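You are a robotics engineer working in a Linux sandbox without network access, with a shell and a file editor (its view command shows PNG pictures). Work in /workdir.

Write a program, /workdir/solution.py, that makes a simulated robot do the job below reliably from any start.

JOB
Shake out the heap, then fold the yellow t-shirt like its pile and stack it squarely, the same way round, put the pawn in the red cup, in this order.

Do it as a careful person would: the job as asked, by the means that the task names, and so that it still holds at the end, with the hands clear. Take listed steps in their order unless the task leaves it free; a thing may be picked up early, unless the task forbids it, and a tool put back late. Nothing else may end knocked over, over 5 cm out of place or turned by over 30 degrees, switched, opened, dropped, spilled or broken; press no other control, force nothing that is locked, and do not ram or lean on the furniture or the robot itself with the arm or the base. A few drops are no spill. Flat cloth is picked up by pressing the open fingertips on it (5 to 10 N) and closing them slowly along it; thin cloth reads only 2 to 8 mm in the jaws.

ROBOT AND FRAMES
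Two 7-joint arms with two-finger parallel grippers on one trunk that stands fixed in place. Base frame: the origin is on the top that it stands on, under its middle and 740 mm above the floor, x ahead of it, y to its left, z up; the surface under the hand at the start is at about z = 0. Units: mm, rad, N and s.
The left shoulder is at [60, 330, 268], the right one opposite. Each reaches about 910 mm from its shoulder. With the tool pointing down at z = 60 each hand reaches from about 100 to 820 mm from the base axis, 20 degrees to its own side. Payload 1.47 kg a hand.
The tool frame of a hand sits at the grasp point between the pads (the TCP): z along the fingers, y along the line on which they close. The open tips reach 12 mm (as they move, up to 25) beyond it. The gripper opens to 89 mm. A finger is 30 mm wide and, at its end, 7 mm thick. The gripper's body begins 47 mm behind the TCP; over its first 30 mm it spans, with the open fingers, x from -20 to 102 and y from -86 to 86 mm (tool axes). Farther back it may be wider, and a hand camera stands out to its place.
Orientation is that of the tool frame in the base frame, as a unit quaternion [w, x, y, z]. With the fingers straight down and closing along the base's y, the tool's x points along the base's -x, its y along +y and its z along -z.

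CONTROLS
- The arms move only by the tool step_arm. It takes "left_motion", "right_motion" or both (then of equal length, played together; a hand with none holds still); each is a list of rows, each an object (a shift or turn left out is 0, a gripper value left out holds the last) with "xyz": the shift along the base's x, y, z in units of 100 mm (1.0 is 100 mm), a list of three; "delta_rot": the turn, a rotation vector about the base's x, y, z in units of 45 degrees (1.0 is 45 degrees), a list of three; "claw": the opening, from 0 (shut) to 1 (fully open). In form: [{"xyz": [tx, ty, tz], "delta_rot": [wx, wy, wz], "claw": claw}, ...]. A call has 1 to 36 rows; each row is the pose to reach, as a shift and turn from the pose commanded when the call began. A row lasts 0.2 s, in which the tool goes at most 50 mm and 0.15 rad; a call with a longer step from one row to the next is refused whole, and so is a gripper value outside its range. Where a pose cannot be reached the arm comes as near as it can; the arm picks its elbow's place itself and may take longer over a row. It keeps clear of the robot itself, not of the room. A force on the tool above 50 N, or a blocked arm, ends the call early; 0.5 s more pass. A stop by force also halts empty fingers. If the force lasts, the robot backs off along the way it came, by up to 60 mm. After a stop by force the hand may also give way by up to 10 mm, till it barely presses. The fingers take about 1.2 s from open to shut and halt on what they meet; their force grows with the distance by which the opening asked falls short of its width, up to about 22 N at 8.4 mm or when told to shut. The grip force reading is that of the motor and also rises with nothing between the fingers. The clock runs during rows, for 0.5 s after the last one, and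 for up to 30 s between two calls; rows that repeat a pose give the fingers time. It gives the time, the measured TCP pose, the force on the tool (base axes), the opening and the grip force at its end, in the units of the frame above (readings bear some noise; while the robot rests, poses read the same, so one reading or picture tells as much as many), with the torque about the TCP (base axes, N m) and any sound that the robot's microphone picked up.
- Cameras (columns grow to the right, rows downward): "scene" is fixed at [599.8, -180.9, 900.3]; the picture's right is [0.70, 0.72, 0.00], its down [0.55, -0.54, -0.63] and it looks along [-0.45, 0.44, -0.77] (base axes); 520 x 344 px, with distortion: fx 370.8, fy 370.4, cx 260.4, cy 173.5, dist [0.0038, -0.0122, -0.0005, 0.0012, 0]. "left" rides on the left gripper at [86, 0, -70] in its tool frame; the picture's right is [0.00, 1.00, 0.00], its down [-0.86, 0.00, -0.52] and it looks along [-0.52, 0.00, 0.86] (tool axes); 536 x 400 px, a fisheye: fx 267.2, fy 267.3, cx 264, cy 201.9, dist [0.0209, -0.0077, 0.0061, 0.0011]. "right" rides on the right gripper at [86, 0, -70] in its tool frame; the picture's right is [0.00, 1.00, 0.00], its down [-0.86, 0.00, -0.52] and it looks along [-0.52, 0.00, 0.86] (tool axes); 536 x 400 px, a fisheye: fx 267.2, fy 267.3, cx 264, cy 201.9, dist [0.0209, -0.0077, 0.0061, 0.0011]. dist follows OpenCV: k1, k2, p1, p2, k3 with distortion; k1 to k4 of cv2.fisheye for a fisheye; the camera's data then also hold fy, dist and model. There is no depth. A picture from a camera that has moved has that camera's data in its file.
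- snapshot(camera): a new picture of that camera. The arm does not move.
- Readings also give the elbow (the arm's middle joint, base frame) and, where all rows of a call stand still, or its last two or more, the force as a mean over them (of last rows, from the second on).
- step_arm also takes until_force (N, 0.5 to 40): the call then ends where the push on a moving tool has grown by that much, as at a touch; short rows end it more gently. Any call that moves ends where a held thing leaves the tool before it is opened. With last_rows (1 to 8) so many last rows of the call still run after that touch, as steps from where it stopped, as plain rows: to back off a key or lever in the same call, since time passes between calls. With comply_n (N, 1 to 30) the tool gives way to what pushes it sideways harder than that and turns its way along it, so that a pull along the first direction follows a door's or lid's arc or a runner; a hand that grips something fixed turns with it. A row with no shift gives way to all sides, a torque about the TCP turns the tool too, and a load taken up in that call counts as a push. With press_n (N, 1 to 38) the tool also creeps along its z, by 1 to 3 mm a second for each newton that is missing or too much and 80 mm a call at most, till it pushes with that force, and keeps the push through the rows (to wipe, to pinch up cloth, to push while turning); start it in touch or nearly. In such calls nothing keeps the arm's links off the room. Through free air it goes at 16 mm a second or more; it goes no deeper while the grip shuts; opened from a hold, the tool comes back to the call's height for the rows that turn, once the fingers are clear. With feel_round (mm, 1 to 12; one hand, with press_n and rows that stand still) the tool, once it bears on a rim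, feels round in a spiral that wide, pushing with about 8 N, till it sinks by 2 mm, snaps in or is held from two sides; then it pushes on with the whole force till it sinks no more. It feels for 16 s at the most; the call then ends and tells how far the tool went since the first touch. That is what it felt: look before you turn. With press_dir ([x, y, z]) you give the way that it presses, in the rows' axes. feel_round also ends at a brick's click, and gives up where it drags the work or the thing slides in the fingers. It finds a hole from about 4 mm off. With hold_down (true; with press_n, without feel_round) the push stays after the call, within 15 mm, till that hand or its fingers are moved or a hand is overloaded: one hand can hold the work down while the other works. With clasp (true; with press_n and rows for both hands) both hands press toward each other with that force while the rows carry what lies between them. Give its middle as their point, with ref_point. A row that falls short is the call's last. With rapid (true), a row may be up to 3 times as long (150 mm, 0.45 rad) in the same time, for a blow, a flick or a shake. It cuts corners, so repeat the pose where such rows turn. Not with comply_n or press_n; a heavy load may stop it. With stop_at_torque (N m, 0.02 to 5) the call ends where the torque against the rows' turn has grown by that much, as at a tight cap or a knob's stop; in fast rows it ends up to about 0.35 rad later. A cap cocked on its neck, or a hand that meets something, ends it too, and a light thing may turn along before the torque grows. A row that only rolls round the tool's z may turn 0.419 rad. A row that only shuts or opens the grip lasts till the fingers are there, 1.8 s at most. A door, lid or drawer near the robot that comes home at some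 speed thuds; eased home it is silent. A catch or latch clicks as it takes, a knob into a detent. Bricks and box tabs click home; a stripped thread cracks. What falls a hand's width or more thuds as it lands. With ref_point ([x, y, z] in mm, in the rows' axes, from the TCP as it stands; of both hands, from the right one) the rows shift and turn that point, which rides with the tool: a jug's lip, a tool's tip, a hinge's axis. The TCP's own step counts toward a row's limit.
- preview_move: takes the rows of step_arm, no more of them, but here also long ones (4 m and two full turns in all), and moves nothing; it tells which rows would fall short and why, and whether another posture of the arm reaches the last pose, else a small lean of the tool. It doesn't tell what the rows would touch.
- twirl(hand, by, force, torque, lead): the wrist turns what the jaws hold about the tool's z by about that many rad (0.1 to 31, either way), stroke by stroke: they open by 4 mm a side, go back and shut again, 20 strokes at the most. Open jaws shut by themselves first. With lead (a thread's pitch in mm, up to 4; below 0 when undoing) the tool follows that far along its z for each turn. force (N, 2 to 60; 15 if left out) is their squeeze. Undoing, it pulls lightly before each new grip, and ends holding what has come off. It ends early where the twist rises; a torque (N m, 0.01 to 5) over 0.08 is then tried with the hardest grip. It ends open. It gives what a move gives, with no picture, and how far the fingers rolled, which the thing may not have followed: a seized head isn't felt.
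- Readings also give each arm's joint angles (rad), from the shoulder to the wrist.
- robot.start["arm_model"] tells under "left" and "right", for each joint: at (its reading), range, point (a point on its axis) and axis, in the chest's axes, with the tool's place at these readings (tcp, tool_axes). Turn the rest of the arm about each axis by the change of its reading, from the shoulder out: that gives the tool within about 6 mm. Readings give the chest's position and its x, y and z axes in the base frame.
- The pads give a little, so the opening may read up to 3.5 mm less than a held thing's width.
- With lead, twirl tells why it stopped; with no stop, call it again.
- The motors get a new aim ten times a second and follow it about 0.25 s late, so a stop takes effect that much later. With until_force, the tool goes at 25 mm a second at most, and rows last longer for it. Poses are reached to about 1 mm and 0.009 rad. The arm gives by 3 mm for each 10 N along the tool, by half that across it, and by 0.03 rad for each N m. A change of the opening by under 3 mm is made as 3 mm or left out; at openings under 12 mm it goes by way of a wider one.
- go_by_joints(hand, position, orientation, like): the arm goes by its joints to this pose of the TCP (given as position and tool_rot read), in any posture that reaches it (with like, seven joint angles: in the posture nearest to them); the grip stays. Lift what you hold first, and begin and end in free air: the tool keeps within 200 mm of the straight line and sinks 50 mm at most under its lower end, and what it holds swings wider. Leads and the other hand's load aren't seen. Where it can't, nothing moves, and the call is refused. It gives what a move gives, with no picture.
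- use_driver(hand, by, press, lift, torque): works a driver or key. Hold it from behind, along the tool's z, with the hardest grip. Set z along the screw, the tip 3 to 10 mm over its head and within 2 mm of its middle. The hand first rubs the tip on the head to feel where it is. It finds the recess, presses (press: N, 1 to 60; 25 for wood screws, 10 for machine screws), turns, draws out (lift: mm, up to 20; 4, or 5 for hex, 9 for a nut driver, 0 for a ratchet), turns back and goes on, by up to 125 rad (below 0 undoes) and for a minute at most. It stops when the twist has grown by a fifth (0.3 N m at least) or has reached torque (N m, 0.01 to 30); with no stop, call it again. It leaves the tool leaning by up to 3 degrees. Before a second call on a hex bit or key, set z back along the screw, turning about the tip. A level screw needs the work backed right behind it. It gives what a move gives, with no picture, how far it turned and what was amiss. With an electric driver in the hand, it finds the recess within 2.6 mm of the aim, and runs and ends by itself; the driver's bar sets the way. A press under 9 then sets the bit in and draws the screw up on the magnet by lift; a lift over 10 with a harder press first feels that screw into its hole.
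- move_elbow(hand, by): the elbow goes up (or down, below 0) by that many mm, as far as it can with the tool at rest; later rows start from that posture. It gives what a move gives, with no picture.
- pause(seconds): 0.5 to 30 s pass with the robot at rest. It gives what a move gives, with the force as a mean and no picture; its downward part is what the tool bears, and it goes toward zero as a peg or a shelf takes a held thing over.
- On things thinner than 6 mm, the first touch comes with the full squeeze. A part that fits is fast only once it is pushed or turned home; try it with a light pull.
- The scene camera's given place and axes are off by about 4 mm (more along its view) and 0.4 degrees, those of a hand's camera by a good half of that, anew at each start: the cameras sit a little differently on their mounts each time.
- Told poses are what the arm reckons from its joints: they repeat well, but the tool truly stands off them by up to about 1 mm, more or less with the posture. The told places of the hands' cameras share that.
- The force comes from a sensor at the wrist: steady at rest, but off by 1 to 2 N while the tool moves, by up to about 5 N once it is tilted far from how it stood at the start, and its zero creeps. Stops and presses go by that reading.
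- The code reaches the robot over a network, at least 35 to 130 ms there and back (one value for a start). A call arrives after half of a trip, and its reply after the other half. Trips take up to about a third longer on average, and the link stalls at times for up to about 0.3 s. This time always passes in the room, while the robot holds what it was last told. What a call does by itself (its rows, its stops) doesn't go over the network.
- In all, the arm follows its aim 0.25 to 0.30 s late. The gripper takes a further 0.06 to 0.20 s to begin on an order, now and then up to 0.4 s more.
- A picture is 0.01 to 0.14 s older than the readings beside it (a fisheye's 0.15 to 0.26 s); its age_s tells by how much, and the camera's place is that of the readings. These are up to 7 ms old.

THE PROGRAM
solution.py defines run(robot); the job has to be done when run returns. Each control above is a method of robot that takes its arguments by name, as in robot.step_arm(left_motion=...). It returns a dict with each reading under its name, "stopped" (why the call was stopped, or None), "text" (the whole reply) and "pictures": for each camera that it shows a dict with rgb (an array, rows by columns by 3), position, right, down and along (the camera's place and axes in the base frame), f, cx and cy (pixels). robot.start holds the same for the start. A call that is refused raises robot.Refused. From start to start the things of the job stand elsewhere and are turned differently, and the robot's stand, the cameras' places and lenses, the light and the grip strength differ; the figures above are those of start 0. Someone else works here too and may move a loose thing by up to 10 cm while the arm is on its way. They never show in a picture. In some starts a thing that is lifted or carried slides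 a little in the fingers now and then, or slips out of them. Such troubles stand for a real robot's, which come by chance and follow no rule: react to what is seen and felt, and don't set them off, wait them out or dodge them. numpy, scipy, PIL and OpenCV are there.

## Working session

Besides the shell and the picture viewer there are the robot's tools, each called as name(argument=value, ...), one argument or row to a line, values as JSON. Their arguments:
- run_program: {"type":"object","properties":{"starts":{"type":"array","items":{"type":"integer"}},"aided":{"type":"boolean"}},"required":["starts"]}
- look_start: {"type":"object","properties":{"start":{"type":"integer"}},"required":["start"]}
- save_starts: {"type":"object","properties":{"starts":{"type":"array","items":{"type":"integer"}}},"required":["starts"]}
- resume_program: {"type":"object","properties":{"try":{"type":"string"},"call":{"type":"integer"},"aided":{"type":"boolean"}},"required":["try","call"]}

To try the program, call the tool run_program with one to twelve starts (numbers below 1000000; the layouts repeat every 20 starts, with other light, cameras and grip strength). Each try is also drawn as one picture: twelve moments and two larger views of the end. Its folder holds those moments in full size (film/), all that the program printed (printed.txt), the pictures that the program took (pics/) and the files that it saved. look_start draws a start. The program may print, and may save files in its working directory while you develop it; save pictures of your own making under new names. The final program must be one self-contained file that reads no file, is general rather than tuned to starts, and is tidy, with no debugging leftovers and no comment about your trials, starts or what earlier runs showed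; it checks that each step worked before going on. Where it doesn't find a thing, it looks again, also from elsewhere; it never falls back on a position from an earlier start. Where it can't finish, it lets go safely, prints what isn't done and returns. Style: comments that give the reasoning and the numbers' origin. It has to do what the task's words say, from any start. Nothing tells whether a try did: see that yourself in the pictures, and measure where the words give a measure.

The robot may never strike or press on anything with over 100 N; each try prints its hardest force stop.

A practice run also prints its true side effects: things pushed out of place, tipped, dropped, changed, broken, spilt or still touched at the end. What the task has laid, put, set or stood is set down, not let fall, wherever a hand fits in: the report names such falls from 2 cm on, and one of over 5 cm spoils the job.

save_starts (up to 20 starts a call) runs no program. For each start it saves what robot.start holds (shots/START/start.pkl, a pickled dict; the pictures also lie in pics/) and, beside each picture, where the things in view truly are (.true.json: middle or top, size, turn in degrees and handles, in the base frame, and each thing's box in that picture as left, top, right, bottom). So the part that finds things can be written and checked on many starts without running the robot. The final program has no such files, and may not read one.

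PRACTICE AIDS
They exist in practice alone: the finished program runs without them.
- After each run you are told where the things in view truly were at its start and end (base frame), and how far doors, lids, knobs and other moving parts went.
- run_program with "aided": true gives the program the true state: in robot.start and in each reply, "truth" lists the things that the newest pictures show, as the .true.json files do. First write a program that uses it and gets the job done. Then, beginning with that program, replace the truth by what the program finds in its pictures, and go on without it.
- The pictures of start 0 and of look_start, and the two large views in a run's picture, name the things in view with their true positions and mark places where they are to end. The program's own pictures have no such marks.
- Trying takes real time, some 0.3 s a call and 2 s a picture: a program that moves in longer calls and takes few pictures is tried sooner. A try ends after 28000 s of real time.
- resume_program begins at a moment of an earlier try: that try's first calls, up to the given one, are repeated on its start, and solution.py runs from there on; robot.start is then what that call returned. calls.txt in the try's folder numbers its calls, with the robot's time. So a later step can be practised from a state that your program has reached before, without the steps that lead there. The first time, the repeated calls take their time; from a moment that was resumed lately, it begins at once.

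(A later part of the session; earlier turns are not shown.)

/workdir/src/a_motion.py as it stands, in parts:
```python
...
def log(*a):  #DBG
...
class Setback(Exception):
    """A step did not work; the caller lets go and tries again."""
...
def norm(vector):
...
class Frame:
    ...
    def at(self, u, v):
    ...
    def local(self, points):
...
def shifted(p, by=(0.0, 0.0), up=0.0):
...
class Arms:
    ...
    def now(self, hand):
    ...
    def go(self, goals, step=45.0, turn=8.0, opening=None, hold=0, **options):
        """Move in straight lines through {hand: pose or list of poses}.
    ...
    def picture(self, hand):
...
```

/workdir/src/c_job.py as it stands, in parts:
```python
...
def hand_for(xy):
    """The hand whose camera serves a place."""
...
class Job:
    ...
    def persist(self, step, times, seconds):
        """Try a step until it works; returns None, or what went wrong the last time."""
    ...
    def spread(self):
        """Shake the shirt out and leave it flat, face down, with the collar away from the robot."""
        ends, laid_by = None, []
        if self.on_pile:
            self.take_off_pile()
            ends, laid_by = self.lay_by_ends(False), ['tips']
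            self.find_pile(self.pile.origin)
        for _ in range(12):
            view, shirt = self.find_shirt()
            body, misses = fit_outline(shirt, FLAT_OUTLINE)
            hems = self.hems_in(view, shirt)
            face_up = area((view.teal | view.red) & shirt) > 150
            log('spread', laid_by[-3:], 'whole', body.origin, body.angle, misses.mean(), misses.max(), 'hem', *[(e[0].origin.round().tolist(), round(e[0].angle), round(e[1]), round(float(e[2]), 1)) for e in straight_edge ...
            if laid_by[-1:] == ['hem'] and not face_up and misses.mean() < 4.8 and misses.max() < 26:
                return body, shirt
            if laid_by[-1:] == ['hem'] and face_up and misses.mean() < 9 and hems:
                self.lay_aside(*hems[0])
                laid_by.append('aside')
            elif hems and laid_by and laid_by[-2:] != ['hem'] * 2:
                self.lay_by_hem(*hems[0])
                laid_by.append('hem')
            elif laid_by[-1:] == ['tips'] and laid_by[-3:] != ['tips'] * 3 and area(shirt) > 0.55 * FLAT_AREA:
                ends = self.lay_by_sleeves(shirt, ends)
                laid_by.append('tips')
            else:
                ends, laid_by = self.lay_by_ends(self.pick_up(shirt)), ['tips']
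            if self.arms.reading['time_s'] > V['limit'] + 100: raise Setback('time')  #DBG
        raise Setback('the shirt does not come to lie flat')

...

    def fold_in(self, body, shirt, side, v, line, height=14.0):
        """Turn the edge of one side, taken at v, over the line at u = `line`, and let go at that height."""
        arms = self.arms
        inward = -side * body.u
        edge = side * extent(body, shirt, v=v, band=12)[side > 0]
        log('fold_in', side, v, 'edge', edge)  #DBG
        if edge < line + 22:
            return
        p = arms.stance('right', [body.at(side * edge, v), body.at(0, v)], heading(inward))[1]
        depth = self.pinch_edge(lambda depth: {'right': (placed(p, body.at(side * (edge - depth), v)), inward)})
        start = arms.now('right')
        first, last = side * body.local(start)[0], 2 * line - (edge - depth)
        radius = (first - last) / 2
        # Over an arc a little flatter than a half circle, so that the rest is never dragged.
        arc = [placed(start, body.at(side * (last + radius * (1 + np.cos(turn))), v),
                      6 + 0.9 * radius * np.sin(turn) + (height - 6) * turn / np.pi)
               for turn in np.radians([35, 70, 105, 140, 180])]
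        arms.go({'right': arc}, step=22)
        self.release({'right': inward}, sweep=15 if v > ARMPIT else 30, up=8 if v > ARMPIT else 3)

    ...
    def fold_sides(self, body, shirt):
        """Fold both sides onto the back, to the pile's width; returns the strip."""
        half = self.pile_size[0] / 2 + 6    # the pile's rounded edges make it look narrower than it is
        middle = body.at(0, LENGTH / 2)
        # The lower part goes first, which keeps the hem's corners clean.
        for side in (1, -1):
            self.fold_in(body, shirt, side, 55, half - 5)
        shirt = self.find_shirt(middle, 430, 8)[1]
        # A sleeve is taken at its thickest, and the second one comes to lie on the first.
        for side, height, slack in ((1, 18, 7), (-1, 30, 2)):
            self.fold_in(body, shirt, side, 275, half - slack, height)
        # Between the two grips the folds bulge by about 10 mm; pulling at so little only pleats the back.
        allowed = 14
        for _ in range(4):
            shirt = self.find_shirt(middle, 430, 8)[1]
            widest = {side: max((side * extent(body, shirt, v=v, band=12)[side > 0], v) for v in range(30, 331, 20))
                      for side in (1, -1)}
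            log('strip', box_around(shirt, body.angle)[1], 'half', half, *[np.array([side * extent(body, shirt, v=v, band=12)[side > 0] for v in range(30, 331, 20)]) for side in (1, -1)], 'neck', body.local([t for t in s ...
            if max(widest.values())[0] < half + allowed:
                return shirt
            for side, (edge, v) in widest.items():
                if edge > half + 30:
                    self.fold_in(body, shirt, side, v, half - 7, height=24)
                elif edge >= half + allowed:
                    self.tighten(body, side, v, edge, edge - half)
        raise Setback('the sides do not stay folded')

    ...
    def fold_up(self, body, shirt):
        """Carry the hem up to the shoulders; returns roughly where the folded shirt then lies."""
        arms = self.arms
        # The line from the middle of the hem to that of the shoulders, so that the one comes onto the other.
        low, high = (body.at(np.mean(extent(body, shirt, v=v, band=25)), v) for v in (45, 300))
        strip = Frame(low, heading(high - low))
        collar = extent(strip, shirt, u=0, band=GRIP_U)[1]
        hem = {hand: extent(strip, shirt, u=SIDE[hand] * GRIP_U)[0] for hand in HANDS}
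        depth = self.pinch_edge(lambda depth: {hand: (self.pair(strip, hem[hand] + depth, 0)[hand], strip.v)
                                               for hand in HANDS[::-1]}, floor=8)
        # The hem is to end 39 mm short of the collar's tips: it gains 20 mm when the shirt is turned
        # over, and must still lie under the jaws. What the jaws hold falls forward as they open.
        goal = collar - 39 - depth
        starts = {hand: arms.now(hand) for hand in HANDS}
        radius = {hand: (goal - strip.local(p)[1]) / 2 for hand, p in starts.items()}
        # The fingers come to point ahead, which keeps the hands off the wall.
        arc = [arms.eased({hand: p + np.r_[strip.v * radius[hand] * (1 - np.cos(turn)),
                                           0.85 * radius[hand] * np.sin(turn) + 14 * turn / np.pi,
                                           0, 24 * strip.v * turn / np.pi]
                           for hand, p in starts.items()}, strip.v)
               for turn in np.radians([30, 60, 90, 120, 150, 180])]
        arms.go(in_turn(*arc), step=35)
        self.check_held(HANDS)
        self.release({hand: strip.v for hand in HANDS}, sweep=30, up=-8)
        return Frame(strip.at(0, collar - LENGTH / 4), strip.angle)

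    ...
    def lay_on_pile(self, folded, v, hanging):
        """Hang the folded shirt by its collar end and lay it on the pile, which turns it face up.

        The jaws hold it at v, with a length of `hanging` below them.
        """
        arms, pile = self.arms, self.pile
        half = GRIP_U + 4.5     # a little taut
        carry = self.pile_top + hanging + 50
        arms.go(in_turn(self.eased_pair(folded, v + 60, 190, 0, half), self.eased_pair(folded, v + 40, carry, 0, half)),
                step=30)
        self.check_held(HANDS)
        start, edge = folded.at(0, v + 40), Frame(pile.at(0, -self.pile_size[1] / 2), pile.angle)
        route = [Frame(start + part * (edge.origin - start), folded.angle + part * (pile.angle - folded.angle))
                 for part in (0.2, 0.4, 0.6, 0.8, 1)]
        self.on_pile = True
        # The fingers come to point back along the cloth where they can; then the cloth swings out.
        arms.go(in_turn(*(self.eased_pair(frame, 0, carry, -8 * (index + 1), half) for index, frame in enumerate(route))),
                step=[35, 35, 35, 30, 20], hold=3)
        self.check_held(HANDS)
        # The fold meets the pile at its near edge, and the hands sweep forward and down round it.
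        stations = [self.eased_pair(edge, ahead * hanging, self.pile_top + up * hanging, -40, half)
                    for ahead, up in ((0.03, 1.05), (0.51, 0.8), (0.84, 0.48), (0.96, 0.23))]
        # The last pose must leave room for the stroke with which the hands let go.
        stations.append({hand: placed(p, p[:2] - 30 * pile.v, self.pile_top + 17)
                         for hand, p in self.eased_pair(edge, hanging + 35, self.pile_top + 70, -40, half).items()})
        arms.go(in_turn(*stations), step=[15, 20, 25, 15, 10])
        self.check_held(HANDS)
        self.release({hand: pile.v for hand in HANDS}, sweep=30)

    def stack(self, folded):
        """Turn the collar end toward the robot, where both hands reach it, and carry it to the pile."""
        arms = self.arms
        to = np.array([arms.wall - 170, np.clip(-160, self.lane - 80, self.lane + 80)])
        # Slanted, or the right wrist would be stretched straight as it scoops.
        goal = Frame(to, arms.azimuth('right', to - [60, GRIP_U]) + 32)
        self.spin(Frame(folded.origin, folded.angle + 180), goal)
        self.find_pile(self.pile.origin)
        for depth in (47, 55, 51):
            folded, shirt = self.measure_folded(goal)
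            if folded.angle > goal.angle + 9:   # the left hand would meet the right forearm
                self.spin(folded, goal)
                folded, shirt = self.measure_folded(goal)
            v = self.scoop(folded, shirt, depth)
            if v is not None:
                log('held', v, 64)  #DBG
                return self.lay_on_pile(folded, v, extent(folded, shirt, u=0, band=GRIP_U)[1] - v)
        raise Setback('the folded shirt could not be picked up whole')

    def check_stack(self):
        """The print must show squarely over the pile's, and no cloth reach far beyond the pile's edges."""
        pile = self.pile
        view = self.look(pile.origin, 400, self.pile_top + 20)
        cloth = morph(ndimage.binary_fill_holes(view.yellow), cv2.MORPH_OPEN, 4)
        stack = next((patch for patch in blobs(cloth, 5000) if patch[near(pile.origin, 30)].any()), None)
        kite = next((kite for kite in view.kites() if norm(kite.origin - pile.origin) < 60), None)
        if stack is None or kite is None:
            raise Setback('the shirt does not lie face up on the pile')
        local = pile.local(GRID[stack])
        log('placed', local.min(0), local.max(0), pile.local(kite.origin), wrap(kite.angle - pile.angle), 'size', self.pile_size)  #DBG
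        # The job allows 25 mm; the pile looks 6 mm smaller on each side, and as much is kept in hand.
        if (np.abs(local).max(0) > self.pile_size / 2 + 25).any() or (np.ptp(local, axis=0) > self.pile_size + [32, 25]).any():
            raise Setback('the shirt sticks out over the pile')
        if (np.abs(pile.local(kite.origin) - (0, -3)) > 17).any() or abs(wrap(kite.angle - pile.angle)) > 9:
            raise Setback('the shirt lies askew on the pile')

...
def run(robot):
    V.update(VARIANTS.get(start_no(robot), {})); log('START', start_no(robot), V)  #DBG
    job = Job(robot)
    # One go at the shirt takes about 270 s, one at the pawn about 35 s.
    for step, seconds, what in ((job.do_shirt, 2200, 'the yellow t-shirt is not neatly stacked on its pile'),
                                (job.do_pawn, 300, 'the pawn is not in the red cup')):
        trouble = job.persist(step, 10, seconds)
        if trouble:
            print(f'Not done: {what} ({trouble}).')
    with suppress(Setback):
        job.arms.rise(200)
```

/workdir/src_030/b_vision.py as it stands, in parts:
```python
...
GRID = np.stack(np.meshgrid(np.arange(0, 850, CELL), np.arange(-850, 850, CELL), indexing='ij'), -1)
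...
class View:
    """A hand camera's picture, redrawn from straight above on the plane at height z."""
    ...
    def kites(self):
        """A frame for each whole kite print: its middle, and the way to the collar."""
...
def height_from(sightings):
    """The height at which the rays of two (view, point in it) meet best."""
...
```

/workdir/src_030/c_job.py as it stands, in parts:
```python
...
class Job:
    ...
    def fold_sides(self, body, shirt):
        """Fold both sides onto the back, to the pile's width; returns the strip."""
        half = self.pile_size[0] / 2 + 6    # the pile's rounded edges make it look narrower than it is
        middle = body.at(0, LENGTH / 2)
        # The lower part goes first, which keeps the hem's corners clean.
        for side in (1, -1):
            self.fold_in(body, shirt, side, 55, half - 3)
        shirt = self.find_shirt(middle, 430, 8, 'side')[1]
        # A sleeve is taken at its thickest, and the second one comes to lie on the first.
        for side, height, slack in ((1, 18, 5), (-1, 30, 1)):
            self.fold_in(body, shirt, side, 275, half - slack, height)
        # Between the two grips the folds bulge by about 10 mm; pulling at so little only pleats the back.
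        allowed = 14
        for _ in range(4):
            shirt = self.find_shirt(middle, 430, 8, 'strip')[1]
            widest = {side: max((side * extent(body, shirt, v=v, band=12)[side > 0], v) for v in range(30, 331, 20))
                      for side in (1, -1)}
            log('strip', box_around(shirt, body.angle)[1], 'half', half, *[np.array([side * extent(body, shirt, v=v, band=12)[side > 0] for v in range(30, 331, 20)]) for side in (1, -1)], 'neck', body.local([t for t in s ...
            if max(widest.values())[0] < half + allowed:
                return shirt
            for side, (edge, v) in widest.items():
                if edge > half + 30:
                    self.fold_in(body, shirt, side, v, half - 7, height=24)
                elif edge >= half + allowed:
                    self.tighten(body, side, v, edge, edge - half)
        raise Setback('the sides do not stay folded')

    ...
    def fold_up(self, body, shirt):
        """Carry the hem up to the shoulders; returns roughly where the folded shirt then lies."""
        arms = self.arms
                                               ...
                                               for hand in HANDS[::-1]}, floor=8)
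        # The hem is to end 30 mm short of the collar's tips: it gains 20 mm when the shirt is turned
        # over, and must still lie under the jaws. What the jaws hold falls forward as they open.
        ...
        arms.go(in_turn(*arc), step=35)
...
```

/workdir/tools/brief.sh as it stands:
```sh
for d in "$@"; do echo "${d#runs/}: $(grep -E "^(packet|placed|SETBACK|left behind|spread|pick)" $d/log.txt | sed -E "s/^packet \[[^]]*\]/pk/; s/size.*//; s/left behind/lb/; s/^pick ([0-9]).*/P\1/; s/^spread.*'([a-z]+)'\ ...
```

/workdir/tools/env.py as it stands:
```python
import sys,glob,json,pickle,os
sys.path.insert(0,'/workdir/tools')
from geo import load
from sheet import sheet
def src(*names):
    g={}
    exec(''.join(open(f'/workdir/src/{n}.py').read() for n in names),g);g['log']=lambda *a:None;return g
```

View /tmp/z.png

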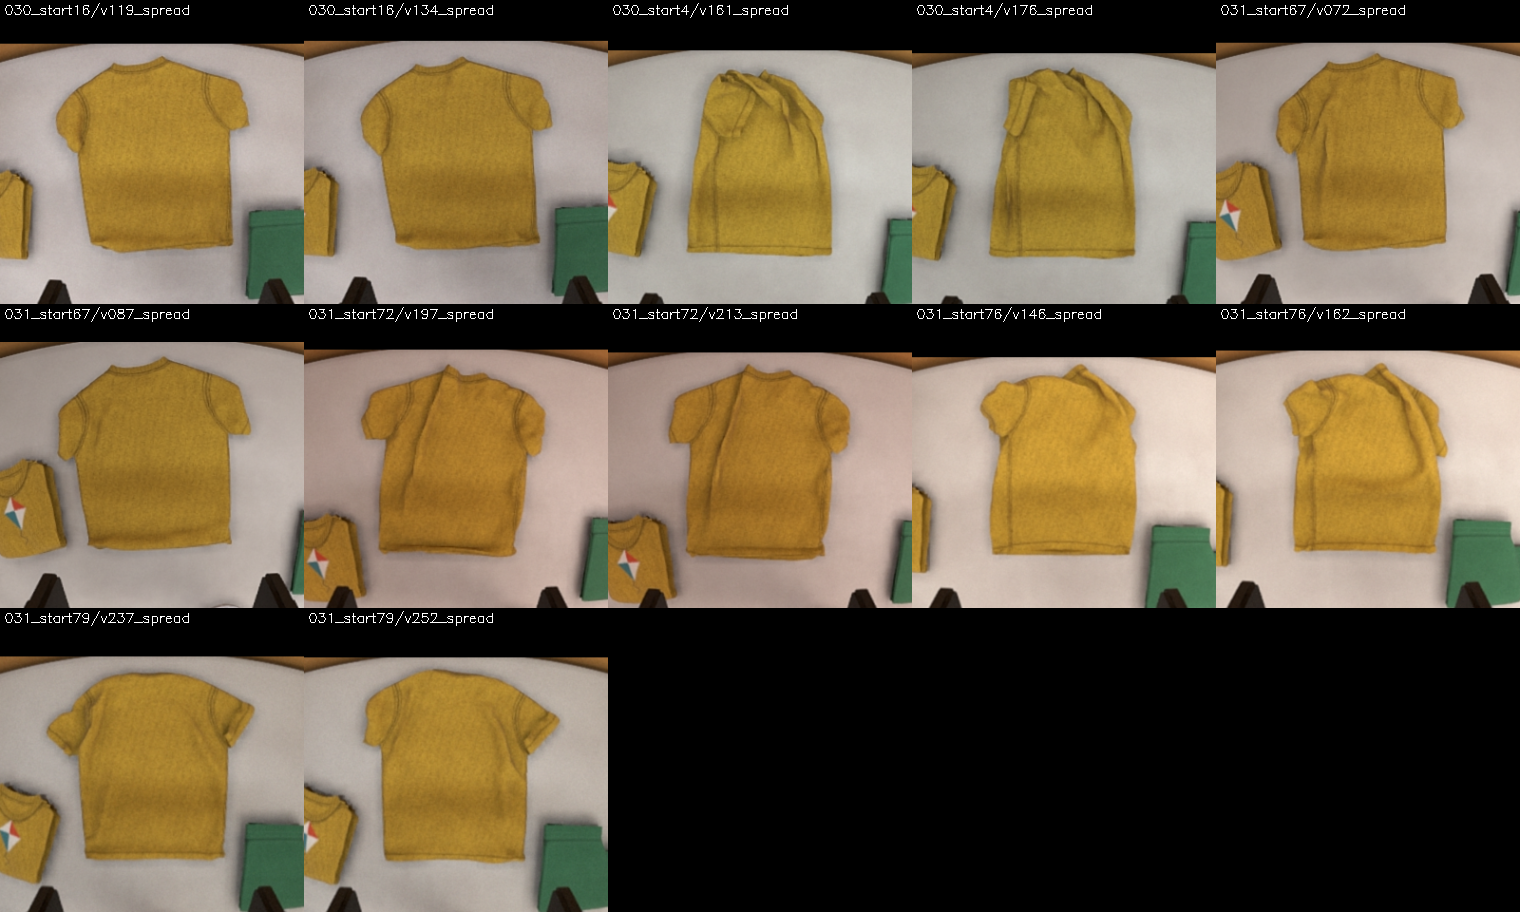

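```bash
cd /workdir && cat > tools/ed.py <<'E'
def edit(p,pairs):
    s=open(p).read()
    for a,b in pairs:
        assert s.count(a)==1,(s.count(a),a)
        s=s.replace(a,b)
    open(p,'w').write(s)
E
python3 - <<'E'
import sys;sys.path.insert(0,'tools')
from ed import edit
edit('src/c_job.py',[
("def fold_in(self, body, shirt, side, v, line, height=14.0):\n        \"\"\"Turn the edge of one side, taken at v, over the line at u = `line`, and let go at that height.\"\"\"",
 "def fold_in(self, body, shirt, side, v, line, height=14.0, drift=0.0):\n        \"\"\"Turn one side's edge, taken at v, over the line u = `line`; let go at that height and at v + `drift`.\"\"\""),
("body.at(side * (last + radius * (1 + np.cos(turn))), v),","body.at(side * (last + radius * (1 + np.cos(turn))), v + drift * turn / np.pi),"),
("self.fold_in(body, shirt, side, 55, half - 5)","self.fold_in(body, shirt, side, V['lowv'], half - V['lows'], drift=V['drop'])"),
("((1, 18, 7), (-1, 30, 2))","((1, 18, 5), (-1, 30, 1))"),
("self.fold_in(body, shirt, side, 275, half - slack, height)","self.fold_in(body, shirt, side, V['slv'], half - slack, height, V['rise'])"),
("The hem is to end 39 mm short","The hem is to end 30 mm short"),
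("goal = collar - 39 - depth","goal = collar - 30 - depth"),
("for depth in (47, 55, 51):","for depth in (43, 51, 47):"),
("hanging + 35, self.pile_top + 70","hanging + 32, self.pile_top + 70"),
("> V['limit'] + 100: raise Setback('time')","> V['slimit']: raise Setback('time')"),
("""        local = pile.local(GRID[stack])
""","""        local = pile.local(GRID[stack])
        hand = hand_for(pile.origin); self.arms.go({hand: shifted(self.arms.now(hand), (0, -110))}); aside = View(self.arms.picture(hand), view.z); k2 = [k for k in aside.kites() if norm(k.origin - pile.origin) < 70]  #DBG
        if k2: log('kite height', height_from([(aside, k2[0].origin), (view, kite.origin)]), self.pile_top)  #DBG
"""),
("""        trouble = job.persist(step, 10, seconds)
""","""        if step == job.do_pawn and not V['pawn']: break  #DBG
        trouble = job.persist(step, 10, seconds)
"""),
])
E
cat > src/v3.py <<'E'
V=dict(limit=0,slimit=190,pawn=0,lowv=55,lows=3,drop=0,slv=275,rise=0)
VARIANTS={**{k:dict(rise=20) for k in (2,6,14,1)},**{k:dict(rise=38) for k in (4,9,15,18)},**{k:dict(rise=30,drop=-12,lowv=70) for k in (11,16,19,10)}}
E
python3 tools/mk.py src/a_motion.py src/b_vision.py src/v3.py src/c_job.py && python3 -c "import solution"
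```

```text
(no output)
```

run_program(
  starts=[202,206,214,201,204,209,215,218,211,216,219,210],
  aided=true,
)

```text
start 202: the program ran to its end; ended at 252 s after 126 calls; force stops 0; side effects: none; picture: runs/032_start202/film.png
truly, at the start (base frame, mm): yellow t-shirt middle [321.0, -243.0, 35.0], its own corners (two of the hem, then the upper outer ends) [[222.0, -261.0, 2.0], [309.0, -280.0, 2.0], [399.0, -306.0, 6.0], [283.0, -151.0, 1.0]], the middle of its top edge [417.0, -206.0, 8.0], 23% lying open; pawn middle [201.0, 314.0, 23.0], turned -117.0 degrees; red cup middle [409.0, 218.0, 29.0], turned -91.0 degrees; folded yellow t-shirt middle [230.0, 102.0, 30.0], turned -100.0 degrees; folded yellow t-shirt middle [222.0, 96.0, 10.0], turned -103.0 degrees
truly, at the end (base frame, mm): yellow t-shirt middle [222.0, 106.0, 55.0], its own corners (two of the hem, then the upper outer ends) [[320.0, 118.0, 49.0], [303.0, 42.0, 56.0], [212.0, 72.0, 45.0], [200.0, 124.0, 59.0]], the middle of its top edge [313.0, 64.0, 62.0], 28% lying open; pawn middle [201.0, 314.0, 23.0], turned -117.0 degrees; red cup middle [409.0, 218.0, 29.0], turned -91.0 degrees; folded yellow t-shirt middle [230.0, 102.0, 30.0], turned -100.0 degrees; folded yellow t-shirt middle [222.0, 96.0, 10.0], turned -103.0 degrees
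Not done: the yellow t-shirt is not neatly stacked on its pile (the shirt sticks out over the pile).

start 206: the program ran to its end; ended at 249 s after 127 calls; force stops 0; side effects: none; picture: runs/032_start206/film.png
truly, at the start (base frame, mm): yellow t-shirt middle [371.0, 7.0, 35.0], its own corners (two of the hem, then the upper outer ends) [[272.0, -11.0, 2.0], [359.0, -30.0, 2.0], [449.0, -56.0, 6.0], [333.0, 99.0, 1.0]], the middle of its top edge [467.0, 44.0, 8.0], 23% lying open; pawn middle [183.0, 604.0, 23.0], turned -109.0 degrees; red cup middle [457.0, 555.0, 29.0], turned -122.0 degrees; folded yellow t-shirt middle [391.0, 278.0, 30.0], turned -68.0 degrees; folded yellow t-shirt middle [387.0, 273.0, 10.0], turned -71.0 degrees
truly, at the end (base frame, mm): yellow t-shirt middle [392.0, 278.0, 53.0], its own corners (two of the hem, then the upper outer ends) [[469.0, 341.0, 50.0], [503.0, 282.0, 51.0], [416.0, 230.0, 50.0], [347.0, 299.0, 54.0]], the middle of its top edge [477.0, 310.0, 50.0], 28% lying open; pawn middle [183.0, 604.0, 23.0], turned -109.0 degrees; red cup middle [457.0, 555.0, 29.0], turned -122.0 degrees; folded yellow t-shirt middle [391.0, 278.0, 30.0], turned -68.0 degrees; folded yellow t-shirt middle [387.0, 273.0, 10.0], turned -71.0 degrees; folded green shorts middle [296.0, -337.0, 23.0], turned -89.0 degrees; reel holder middle [310.0, -500.0, 22.0], turned 0.0 degrees; black cord reel middle [402.0, -580.0, 21.0], turned -90.0 degrees; folded green shorts middle [283.0, -347.0, 7.0], turned -91.0 degrees; red cord reel middle [341.0, -580.0, 21.0], turned -90.0 degrees; orange cord reel middle [279.0, -580.0, 21.0], turned -90.0 degrees; green shorts middle [574.0, -591.0, 22.0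], its own corners (two of the hem, then the upper outer ends) [[551.0, -647.0, 2.0], [557.0, -539.0, 1.0], [580.0, -544.0, 15.0], [602.0, -552.0, 1.0]], the middle of its top edge [559.0, -505.0, 24.0], 28% lying open; white cord reel middle [217.0, -580.0, 21.0], turned -90.0 degrees

start 214: the program ran to its end; ended at 240 s after 125 calls; force stops 0; side effects: none; picture: runs/032_start214/film.png
truly, at the start (base frame, mm): yellow t-shirt middle [321.0, -243.0, 35.0], its own corners (two of the hem, then the upper outer ends) [[222.0, -261.0, 2.0], [309.0, -280.0, 2.0], [399.0, -306.0, 6.0], [283.0, -151.0, 1.0]], the middle of its top edge [417.0, -206.0, 8.0], 23% lying open; pawn middle [154.0, 262.0, 23.0], turned -61.0 degrees; red cup middle [336.0, 358.0, 29.0], turned -69.0 degrees; folded yellow t-shirt middle [321.0, 35.0, 30.0], turned -70.0 degrees; folded yellow t-shirt middle [317.0, 31.0, 10.0], turned -73.0 degrees
truly, at the end (base frame, mm): yellow t-shirt middle [325.0, 34.0, 55.0], its own corners (two of the hem, then the upper outer ends) [[415.0, 98.0, 53.0], [421.0, 22.0, 60.0], [354.0, -17.0, 53.0], [326.0, 60.0, 48.0]], the middle of its top edge [409.0, 56.0, 50.0], 26% lying open; pawn middle [154.0, 262.0, 23.0], turned -61.0 degrees; red cup middle [336.0, 358.0, 29.0], turned -69.0 degrees; folded yellow t-shirt middle [321.0, 35.0, 30.0], turned -70.0 degrees; folded yellow t-shirt middle [317.0, 31.0, 10.0], turned -73.0 degrees

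start 201: the program ran to its end; ended at 269 s after 144 calls; force stops 0; side effects: none; picture: runs/032_start201/film.png
truly, at the start (base frame, mm): yellow t-shirt middle [319.0, -237.0, 35.0], its own corners (two of the hem, then the upper outer ends) [[418.0, -219.0, 2.0], [331.0, -200.0, 2.0], [241.0, -174.0, 6.0], [357.0, -329.0, 1.0]], the middle of its top edge [223.0, -274.0, 8.0], 22% lying open; pawn middle [277.0, 366.0, 23.0], turned -62.0 degrees; red cup middle [367.0, 284.0, 29.0], turned -105.0 degrees; folded yellow t-shirt middle [211.0, 98.0, 30.0], turned -102.0 degrees; folded yellow t-shirt middle [202.0, 92.0, 10.0], turned -104.0 degrees
truly, at the end (base frame, mm): yellow t-shirt middle [197.0, 104.0, 54.0], its own corners (two of the hem, then the upper outer ends) [[281.0, 92.0, 50.0], [274.0, 55.0, 52.0], [198.0, 31.0, 57.0], [200.0, 129.0, 48.0]], the middle of its top edge [290.0, 89.0, 53.0], 28% lying open; pawn middle [277.0, 366.0, 23.0], turned -62.0 degrees; red cup middle [367.0, 284.0, 29.0], turned -105.0 degrees; folded yellow t-shirt middle [211.0, 98.0, 30.0], turned -102.0 degrees; folded yellow t-shirt middle [202.0, 92.0, 10.0], turned -104.0 degrees

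start 204: the program ran to its end; ended at 239 s after 122 calls; force stops 0; side effects: none; picture: runs/032_start204/film.png
truly, at the start (base frame, mm): yellow t-shirt middle [371.0, -193.0, 35.0], its own corners (two of the hem, then the upper outer ends) [[272.0, -211.0, 2.0], [359.0, -230.0, 2.0], [449.0, -256.0, 6.0], [333.0, -101.0, 1.0]], the middle of its top edge [467.0, -156.0, 8.0], 23% lying open; pawn middle [201.0, 392.0, 23.0], turned -56.0 degrees; red cup middle [322.0, 367.0, 29.0], turned -107.0 degrees; folded yellow t-shirt middle [428.0, 140.0, 30.0], turned -105.0 degrees; folded yellow t-shirt middle [418.0, 134.0, 10.0], turned -108.0 degrees
truly, at the end (base frame, mm): yellow t-shirt middle [417.0, 144.0, 56.0], its own corners (two of the hem, then the upper outer ends) [[516.0, 146.0, 55.0], [500.0, 77.0, 53.0], [387.0, 118.0, 49.0], [412.0, 188.0, 60.0]], the middle of its top edge [494.0, 106.0, 66.0], 27% lying open; pawn middle [201.0, 392.0, 23.0], turned -56.0 degrees; red cup middle [322.0, 367.0, 29.0], turned -107.0 degrees; folded yellow t-shirt middle [428.0, 140.0, 30.0], turned -105.0 degrees; folded yellow t-shirt middle [418.0, 134.0, 10.0], turned -108.0 degrees

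start 209: the program ran to its end; ended at 247 s after 122 calls; force stops 0; side effects: none; picture: runs/032_start209/film.png
truly, at the start (base frame, mm): yellow t-shirt middle [371.0, -193.0, 35.0], its own corners (two of the hem, then the upper outer ends) [[272.0, -211.0, 2.0], [359.0, -230.0, 2.0], [449.0, -256.0, 6.0], [333.0, -101.0, 1.0]], the middle of its top edge [467.0, -156.0, 8.0], 23% lying open; pawn middle [186.0, 430.0, 23.0], turned -53.0 degrees; red cup middle [319.0, 421.0, 29.0], turned -99.0 degrees; folded yellow t-shirt middle [308.0, 105.0, 30.0], turned -103.0 degrees; folded yellow t-shirt middle [298.0, 99.0, 10.0], turned -106.0 degrees
truly, at the end (base frame, mm): yellow t-shirt middle [301.0, 106.0, 54.0], its own corners (two of the hem, then the upper outer ends) [[397.0, 113.0, 57.0], [375.0, 26.0, 64.0], [311.0, 22.0, 49.0], [314.0, 110.0, 46.0]], the middle of its top edge [385.0, 74.0, 58.0], 28% lying open; pawn middle [186.0, 430.0, 23.0], turned -53.0 degrees; red cup middle [319.0, 421.0, 29.0], turned -99.0 degrees; folded yellow t-shirt middle [308.0, 105.0, 30.0], turned -103.0 degrees; folded yellow t-shirt middle [298.0, 99.0, 10.0], turned -106.0 degrees

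start 215: the program ran to its end; ended at 236 s after 121 calls; force stops 0; side effects: none; picture: runs/032_start215/film.png
truly, at the start (base frame, mm): yellow t-shirt middle [321.0, -243.0, 35.0], its own corners (two of the hem, then the upper outer ends) [[222.0, -261.0, 2.0], [309.0, -280.0, 2.0], [399.0, -306.0, 6.0], [283.0, -151.0, 1.0]], the middle of its top edge [417.0, -206.0, 8.0], 23% lying open; pawn middle [294.0, 263.0, 23.0], turned -55.0 degrees; red cup middle [340.0, 356.0, 29.0], turned -99.0 degrees; folded yellow t-shirt middle [296.0, 102.0, 30.0], turned -87.0 degrees; folded yellow t-shirt middle [291.0, 95.0, 10.0], turned -90.0 degrees
truly, at the end (base frame, mm): yellow t-shirt middle [283.0, 102.0, 54.0], its own corners (two of the hem, then the upper outer ends) [[374.0, 125.0, 51.0], [375.0, 77.0, 51.0], [301.0, 61.0, 50.0], [294.0, 148.0, 49.0]], the middle of its top edge [382.0, 91.0, 55.0], 27% lying open; pawn middle [294.0, 263.0, 23.0], turned -55.0 degrees; red cup middle [340.0, 356.0, 29.0], turned -99.0 degrees; folded yellow t-shirt middle [296.0, 102.0, 30.0], turned -87.0 degrees; folded yellow t-shirt middle [291.0, 95.0, 10.0], turned -90.0 degrees

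start 218: the program ran to its end; ended at 239 s after 123 calls; force stops 0; side effects: none; picture: runs/032_start218/film.png
truly, at the start (base frame, mm): yellow t-shirt middle [321.0, -243.0, 35.0], its own corners (two of the hem, then the upper outer ends) [[222.0, -261.0, 2.0], [309.0, -280.0, 2.0], [399.0, -306.0, 6.0], [283.0, -151.0, 1.0]], the middle of its top edge [417.0, -206.0, 8.0], 23% lying open; pawn middle [196.0, 256.0, 23.0], turned -109.0 degrees; red cup middle [388.0, 244.0, 29.0], turned -120.0 degrees; folded yellow t-shirt middle [192.0, 108.0, 30.0], turned -94.0 degrees; folded yellow t-shirt middle [186.0, 102.0, 10.0], turned -97.0 degrees
truly, at the end (base frame, mm): yellow t-shirt middle [179.0, 106.0, 54.0], its own corners (two of the hem, then the upper outer ends) [[281.0, 128.0, 52.0], [258.0, 61.0, 52.0], [187.0, 65.0, 49.0], [161.0, 143.0, 46.0]], the middle of its top edge [268.0, 81.0, 50.0], 28% lying open; pawn middle [196.0, 256.0, 23.0], turned -109.0 degrees; red cup middle [388.0, 244.0, 29.0], turned -120.0 degrees; folded yellow t-shirt middle [192.0, 108.0, 30.0], turned -94.0 degrees; folded yellow t-shirt middle [186.0, 102.0, 10.0], turned -97.0 degrees

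start 211: the program ran to its end; ended at 236 s after 124 calls; force stops 0; side effects: none; picture: runs/032_start211/film.png
truly, at the start (base frame, mm): yellow t-shirt middle [321.0, -243.0, 35.0], its own corners (two of the hem, then the upper outer ends) [[222.0, -261.0, 2.0], [309.0, -280.0, 2.0], [399.0, -306.0, 6.0], [283.0, -151.0, 1.0]], the middle of its top edge [417.0, -206.0, 8.0], 23% lying open; pawn middle [194.0, 232.0, 23.0], turned -128.0 degrees; red cup middle [344.0, 313.0, 29.0], turned -59.0 degrees; folded yellow t-shirt middle [316.0, 35.0, 30.0], turned -76.0 degrees; folded yellow t-shirt middle [312.0, 30.0, 10.0], turned -79.0 degrees
truly, at the end (base frame, mm): yellow t-shirt middle [315.0, 38.0, 56.0], its own corners (two of the hem, then the upper outer ends) [[394.0, 102.0, 67.0], [406.0, 30.0, 55.0], [323.0, -1.0, 48.0], [303.0, 66.0, 46.0]], the middle of its top edge [411.0, 52.0, 62.0], 27% lying open; pawn middle [194.0, 232.0, 23.0], turned -128.0 degrees; red cup middle [344.0, 313.0, 29.0], turned -59.0 degrees; folded yellow t-shirt middle [316.0, 35.0, 30.0], turned -76.0 degrees; folded yellow t-shirt middle [312.0, 30.0, 10.0], turned -79.0 degrees

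start 216: the program ran to its end; ended at 253 s after 129 calls; force stops 0; side effects: none; picture: runs/032_start216/film.png
truly, at the start (base frame, mm): yellow t-shirt middle [371.0, 7.0, 35.0], its own corners (two of the hem, then the upper outer ends) [[272.0, -11.0, 2.0], [359.0, -30.0, 2.0], [449.0, -56.0, 6.0], [333.0, 99.0, 1.0]], the middle of its top edge [467.0, 44.0, 8.0], 23% lying open; pawn middle [173.0, 604.0, 23.0], turned -95.0 degrees; red cup middle [342.0, 578.0, 29.0], turned -69.0 degrees; folded yellow t-shirt middle [396.0, 312.0, 30.0], turned -97.0 degrees; folded yellow t-shirt middle [389.0, 305.0, 10.0], turned -100.0 degrees
truly, at the end (base frame, mm): yellow t-shirt middle [388.0, 314.0, 55.0], its own corners (two of the hem, then the upper outer ends) [[482.0, 327.0, 53.0], [472.0, 257.0, 52.0], [402.0, 259.0, 49.0], [395.0, 391.0, 49.0]], the middle of its top edge [481.0, 289.0, 58.0], 27% lying open; pawn middle [173.0, 604.0, 23.0], turned -95.0 degrees; red cup middle [342.0, 578.0, 29.0], turned -69.0 degrees; folded yellow t-shirt middle [397.0, 312.0, 30.0], turned -97.0 degrees; folded yellow t-shirt middle [389.0, 305.0, 10.0], turned -100.0 degrees; folded green shorts middle [279.0, -318.0, 23.0], turned -100.0 degrees; reel holder middle [310.0, -500.0, 22.0], turned 0.0 degrees; folded green shorts middle [279.0, -349.0, 7.0], turned -94.0 degrees; black cord reel middle [402.0, -580.0, 21.0], turned -90.0 degrees; red cord reel middle [341.0, -580.0, 21.0], turned -90.0 degrees; orange cord reel middle [279.0, -580.0, 21.0], turned -90.0 degrees; green shorts middle [574.0, -591.0, 22.0], its own corners (two of the hem, then the upper outer ends) [[551.0, -647.0, 2.0], [557.0, -539.0, 1.0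], [580.0, -544.0, 15.0], [602.0, -552.0, 1.0]], the middle of its top edge [559.0, -505.0, 24.0], 28% lying open; white cord reel middle [217.0, -580.0, 21.0], turned -90.0 degrees

start 219: the program ran to its end; ended at 253 s after 127 calls; force stops 0; side effects: none; picture: runs/032_start219/film.png
truly, at the start (base frame, mm): yellow t-shirt middle [321.0, -243.0, 35.0], its own corners (two of the hem, then the upper outer ends) [[222.0, -261.0, 2.0], [309.0, -280.0, 2.0], [399.0, -306.0, 6.0], [283.0, -151.0, 1.0]], the middle of its top edge [417.0, -206.0, 8.0], 23% lying open; pawn middle [171.0, 217.0, 23.0], turned -120.0 degrees; red cup middle [288.0, 240.0, 29.0], turned -97.0 degrees; folded yellow t-shirt middle [330.0, -2.0, 30.0], turned -109.0 degrees; folded yellow t-shirt middle [318.0, -8.0, 10.0], turned -112.0 degrees
truly, at the end (base frame, mm): yellow t-shirt middle [325.0, -4.0, 55.0], its own corners (two of the hem, then the upper outer ends) [[421.0, -3.0, 51.0], [392.0, -68.0, 57.0], [334.0, -61.0, 50.0], [331.0, 0.0, 56.0]], the middle of its top edge [412.0, -48.0, 59.0], 28% lying open; pawn middle [171.0, 217.0, 23.0], turned -120.0 degrees; red cup middle [288.0, 240.0, 29.0], turned -97.0 degrees; folded yellow t-shirt middle [330.0, -2.0, 30.0], turned -109.0 degrees; folded yellow t-shirt middle [318.0, -8.0, 10.0], turned -112.0 degrees

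start 210: the program ran to its end; ended at 282 s after 148 calls; force stops 0; side effects: none; picture: runs/032_start210/film.png
truly, at the start (base frame, mm): yellow t-shirt middle [319.0, -237.0, 35.0], its own corners (two of the hem, then the upper outer ends) [[418.0, -219.0, 2.0], [331.0, -200.0, 2.0], [241.0, -174.0, 6.0], [357.0, -329.0, 1.0]], the middle of its top edge [223.0, -274.0, 8.0], 22% lying open; pawn middle [170.0, 366.0, 23.0], turned -97.0 degrees; red cup middle [354.0, 344.0, 29.0], turned -96.0 degrees; folded yellow t-shirt middle [350.0, 10.0, 30.0], turned -98.0 degrees; folded yellow t-shirt middle [342.0, 4.0, 10.0], turned -101.0 degrees
truly, at the end (base frame, mm): yellow t-shirt middle [345.0, 11.0, 54.0], its own corners (two of the hem, then the upper outer ends) [[435.0, 8.0, 50.0], [441.0, -33.0, 57.0], [365.0, -29.0, 50.0], [339.0, 56.0, 62.0]], the middle of its top edge [432.0, -7.0, 58.0], 26% lying open; pawn middle [170.0, 366.0, 23.0], turned -97.0 degrees; red cup middle [354.0, 344.0, 29.0], turned -96.0 degrees; folded yellow t-shirt middle [350.0, 10.0, 30.0], turned -98.0 degrees; folded yellow t-shirt middle [342.0, 4.0, 10.0], turned -101.0 degrees
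```

```bash
cd /workdir; R="202 206 214 201 204 209 215 218 211 216 219 210"; for s in $R; do bash tools/brief.sh runs/032_start$s; grep -h -E "^(strip|kite height)" runs/032_start$s/log.txt | sed 's/, /,/g' | cut -c1-200; done; python3 tools/t_placed.py $(for s in $R; do echo runs/032_start$s; done); python3 tools/onpile.py /tmp/p.png 4 62 $(for s in $R; do ls runs/032_start$s/v*_placed.png | head -1; done)
```

```text
032_start202: S|P0|tips(19,0)|hem(3,0)|pk -0.0 [204,200] 0.83|pk 46.01 [201,199] 0.83|lb 12.63|placed [-90,-95] [108,93] [-8,-3] -2.95 |SETBACK the shirt sticks out over the pile|
strip [192,386] half 88.32 [80,84,88,89,89,89,87,87,86,84,82,80,80,78,75,73] [94,96,97,97,99,99,101,101,102,102,100,98,96,96,95,93] neck [11,362]
kite height 76.92 40.93
032_start206: S|P0|tips(17,0)|hem(4,0)|pk -2.12 [200,194] 0.84|pk 53.13 [195,193] 0.85|lb 0.92|placed [-86,-89] [96,102] [4,5] 5.03 |
strip [194,380] half 87.79 [90,92,94,96,98,98,98,98,94,92,90,88,86,86,82,80] [86,88,88,90,94,94,94,90,88,86,84,82,80,80,78,74] neck [4,356]
kite height 73.0 41.32
032_start214: S|P0|tips(20,0)|hem(2,0)|pk 6.79 [174,197] 0.91|pk 45.88 [169,193] 0.92|lb 3.16|placed [-84,-90] [82,105] [2,2] -2.75 |
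strip [178,383] half 88.52 [84,84,86,86,86,86,85,85,86,85,85,84,83,81,78,79] [91,90,88,85,85,85,85,84,84,83,81,81,81,80,81,79] neck [2,368]
kite height 72.33 38.23
032_start201: S|P0|tips(14,696)|tips(19,8)|hem(3,0)|pk 0.0 [190,204] 0.86|pk 45.88 [181,198] 0.91|lb 2.8|placed [-83,-103] [98,85] [15,-14] -2.2 |
strip [181,388] half 88.52 [88,90,92,92,92,94,94,94,94,94,94,94,96,94,94,91] [70,72,74,78,82,82,84,84,82,82,82,82,82,82,82,81] neck [-10,371]
kite height 69.44 41.75
032_start204: S|P0|tips(18,0)|hem(4,0)|pk -1.79 [180,194] 0.9|pk 45.0 [180,192] 0.91|lb 8.85|placed [-86,-100] [93,93] [-9,-20] -4.71 |
strip [180,383] half 89.25 [81,81,81,81,82,82,80,80,79,79,80,80,80,78,77,75] [89,91,91,91,92,94,96,96,95,95,93,94,98,98,98,97] neck [4,366]
kite height 73.06 36.06
032_start209: S|P0|tips(17,0)|hem(3,0)|pk 1.43 [187,196] 0.89|pk 46.85 [182,193] 0.91|lb 12.41|placed [-88,-94] [100,91] [4,-4] -4.06 |
strip [185,379] half 88.48 [92,92,93,95,95,93,93,90,88,88,88,89,91,95,95,78] [84,84,85,87,87,87,88,88,86,84,85,83,83,83,84,84] neck [4,366]
kite height 60.85 33.91
032_start215: S|P0|tips(18,0)|hem(3,0)|pk -0.0 [182,202] 0.85|pk 42.27 [179,201] 0.86|lb 6.33|placed [-81,-99] [91,90] [-2,-4] -3.16 |
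strip [180,388] half 88.08 [81,82,86,90,92,92,92,90,87,85,83,81,81,78,76,72] [87,87,86,86,86,86,86,86,85,85,85,85,83,82,80,78] neck [7,368]
kite height 70.85 40.49
032_start218: S|P0|tips(18,0)|hem(3,0)|pk 0.0 [192,202] 0.84|pk 49.9 [189,200] 0.86|lb 17.29|placed [-89,-99] [98,90] [-10,-8] -6.77 |
strip [192,386] half 88.75 [81,83,87,89,91,91,90,92,92,90,88,88,84,80,78,76] [87,87,93,97,98,98,98,94,92,92,90,88,86,86,84,82] neck [3,368]
kite height 73.57 39.09
032_start211: S|P0|tips(17,0)|hem(3,0)|pk -0.0 [204,200] 0.82|pk 47.82 [197,200] 0.84|lb 3.51|placed [-88,-89] [97,98] [2,6] 0.34 |
strip [196,385] half 88.49 [80,84,88,92,93,95,95,93,92,90,90,87,87,85,81,78] [90,90,94,97,99,99,97,92,94,94,92,89,87,85,82,78] neck [7,362]
kite height 72.44 41.61
032_start216: S|P0|tips(19,0)|hem(2,0)|pk 0.0 [182,202] 0.89|pk 51.19 [176,204] 0.9|lb 27.85|placed [-86,-97] [94,94] [-2,-6] -7.5 |
strip [176,386] half 88.47 [82,84,84,81,81,82,82,81,81,81,80,78,79,79,78,78] [88,88,89,91,92,92,92,91,91,90,88,87,89,87,86,86] neck [4,369]
kite height 71.26 39.99
032_start219: S|P0|tips(19,304)|hem(4,0)|pk -3.9 [198,198] 0.85|pk 40.6 [194,200] 0.85|lb 1.41|placed [-94,-92] [98,93] [-8,4] -0.7 |
strip [192,378] half 88.39 [80,80,84,88,90,91,91,91,91,91,89,87,83,79,77,74] [88,88,90,94,96,99,99,99,99,97,95,95,95,93,92,92] neck [1,362]
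kite height 71.3 39.11
032_start210: S|P0|tips(14,564)|tips(18,44)|hem(2,0)|pk -0.0 [174,194] 0.9|pk 41.73 [173,195] 0.9|lb 4.06|placed [-82,-92] [85,96] [4,-3] 1.56 |
strip [176,384] half 89.23 [76,78,80,82,85,85,85,87,88,88,86,86,87,87,87,85] [79,82,84,86,86,85,85,87,87,84,82,82,82,81,83,83] neck [2,368]
kite height 70.22 36.2
032_start202/v122_placed.json c [ 3 -9] z 55.0 top 82.0 near [[-92, -84], [100, -82]] far [[-81, 79], [84, 87]] neck [-23  88] 0.28
032_start202/v124_placed.json c [ 3 -9] z 55.0 top 82.0 near [[-92, -84], [100, -82]] far [[-81, 79], [84, 87]] neck [-23  88] 0.28
032_start206/v125_placed.json c [0 1] z 53.0 top 78.0 near [[-90, -72], [88, -77]] far [[-81, 105], [78, 101]] neck [-3 92] 0.28
032_start206/v127_placed.json c [0 1] z 53.0 top 78.0 near [[-90, -72], [88, -77]] far [[-81, 105], [78, 101]] neck [-3 92] 0.28
032_start214/v123_placed.json c [-2  3] z 55.0 top 78.0 near [[-73, -85], [81, -76]] far [[-83, 90], [74, 108]] neck [-10  90] 0.26
032_start214/v125_placed.json c [-2  3] z 55.0 top 78.0 near [[-73, -85], [81, -76]] far [[-83, 90], [74, 108]] neck [-10  90] 0.26
032_start201/v142_placed.json c [  3 -15] z 54.0 top 78.0 near [[-79, -98], [89, -91]] far [[-75, 82], [73, 86]] neck [ 8 79] 0.28
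032_start201/v144_placed.json c [  3 -15] z 54.0 top 78.0 near [[-79, -98], [89, -91]] far [[-75, 82], [73, 86]] neck [ 8 79] 0.28
032_start204/v120_placed.json c [  1 -12] z 56.0 top 84.0 near [[-86, -85], [88, -82]] far [[-82, 91], [73, 92]] neck [-16  73] 0.27
032_start204/v122_placed.json c [  1 -12] z 56.0 top 84.0 near [[-86, -85], [88, -82]] far [[-82, 91], [73, 92]] neck [-16  73] 0.27
032_start209/v120_placed.json c [-1 -7] z 54.0 top 79.0 near [[-84, -87], [95, -78]] far [[-93, 86], [74, 94]] neck [-13  82] 0.28
032_start209/v122_placed.json c [-1 -7] z 54.0 top 79.0 near [[-84, -87], [95, -78]] far [[-93, 86], [74, 94]] neck [-13  82] 0.28
032_start215/v119_placed.json c [  1 -13] z 54.0 top 79.0 near [[-85, -98], [85, -87]] far [[-82, 78], [80, 86]] neck [-15  85] 0.27
032_start215/v121_placed.json c [  1 -13] z 54.0 top 79.0 near [[-85, -98], [85, -87]] far [[-82, 78], [80, 86]] neck [-15  85] 0.27
032_start218/v121_placed.json c [ -3 -13] z 54.0 top 79.0 near [[-89, -97], [94, -83]] far [[-83, 79], [81, 92]] neck [-22  78] 0.28
032_start218/v123_placed.json c [ -3 -13] z 54.0 top 79.0 near [[-89, -97], [94, -83]] far [[-83, 79], [81, 92]] neck [-22  78] 0.28
032_start211/v122_placed.json c [3 0] z 56.0 top 88.0 near [[-86, -76], [93, -78]] far [[-71, 92], [91, 94]] neck [-6 96] 0.27
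032_start211/v124_placed.json c [3 0] z 56.0 top 88.0 near [[-86, -76], [93, -78]] far [[-71, 92], [91, 94]] neck [-6 96] 0.27
032_start216/v126_placed.json c [ 1 -9] z 55.0 top 76.0 near [[-76, -94], [91, -84]] far [[-88, 70], [77, 83]] neck [-13  86] 0.27
032_start216/v128_placed.json c [ 1 -9] z 55.0 top 76.0 near [[-76, -94], [91, -84]] far [[-88, 70], [77, 83]] neck [-13  86] 0.27
032_start219/v125_placed.json c [-4 -4] z 55.0 top 78.0 near [[-95, -79], [92, -81]] far [[-87, 85], [74, 94]] neck [-17  93] 0.28
032_start219/v127_placed.json c [-4 -4] z 55.0 top 78.0 near [[-95, -79], [92, -81]] far [[-87, 85], [74, 94]] neck [-17  93] 0.28
032_start210/v146_placed.json c [ 0 -5] z 54.0 top 76.0 near [[-77, -90], [86, -86]] far [[-73, 98], [75, 87]] neck [-5 84] 0.26
032_start210/v148_placed.json c [ 0 -5] z 54.0 top 76.0 near [[-77, -90], [86, -86]] far [[-73, 98], [75, 87]] neck [-5 84] 0.26
[  0.5  -7.8 -85.4 -86.3  90.3 -81.6 -82.2  85.6  75.8  91.9 -12.7  85.7]
[2.1 5.7 6.4 8.2 5.  4.2 5.9 9.2 5.2 6.7 8.2 6.6]
```

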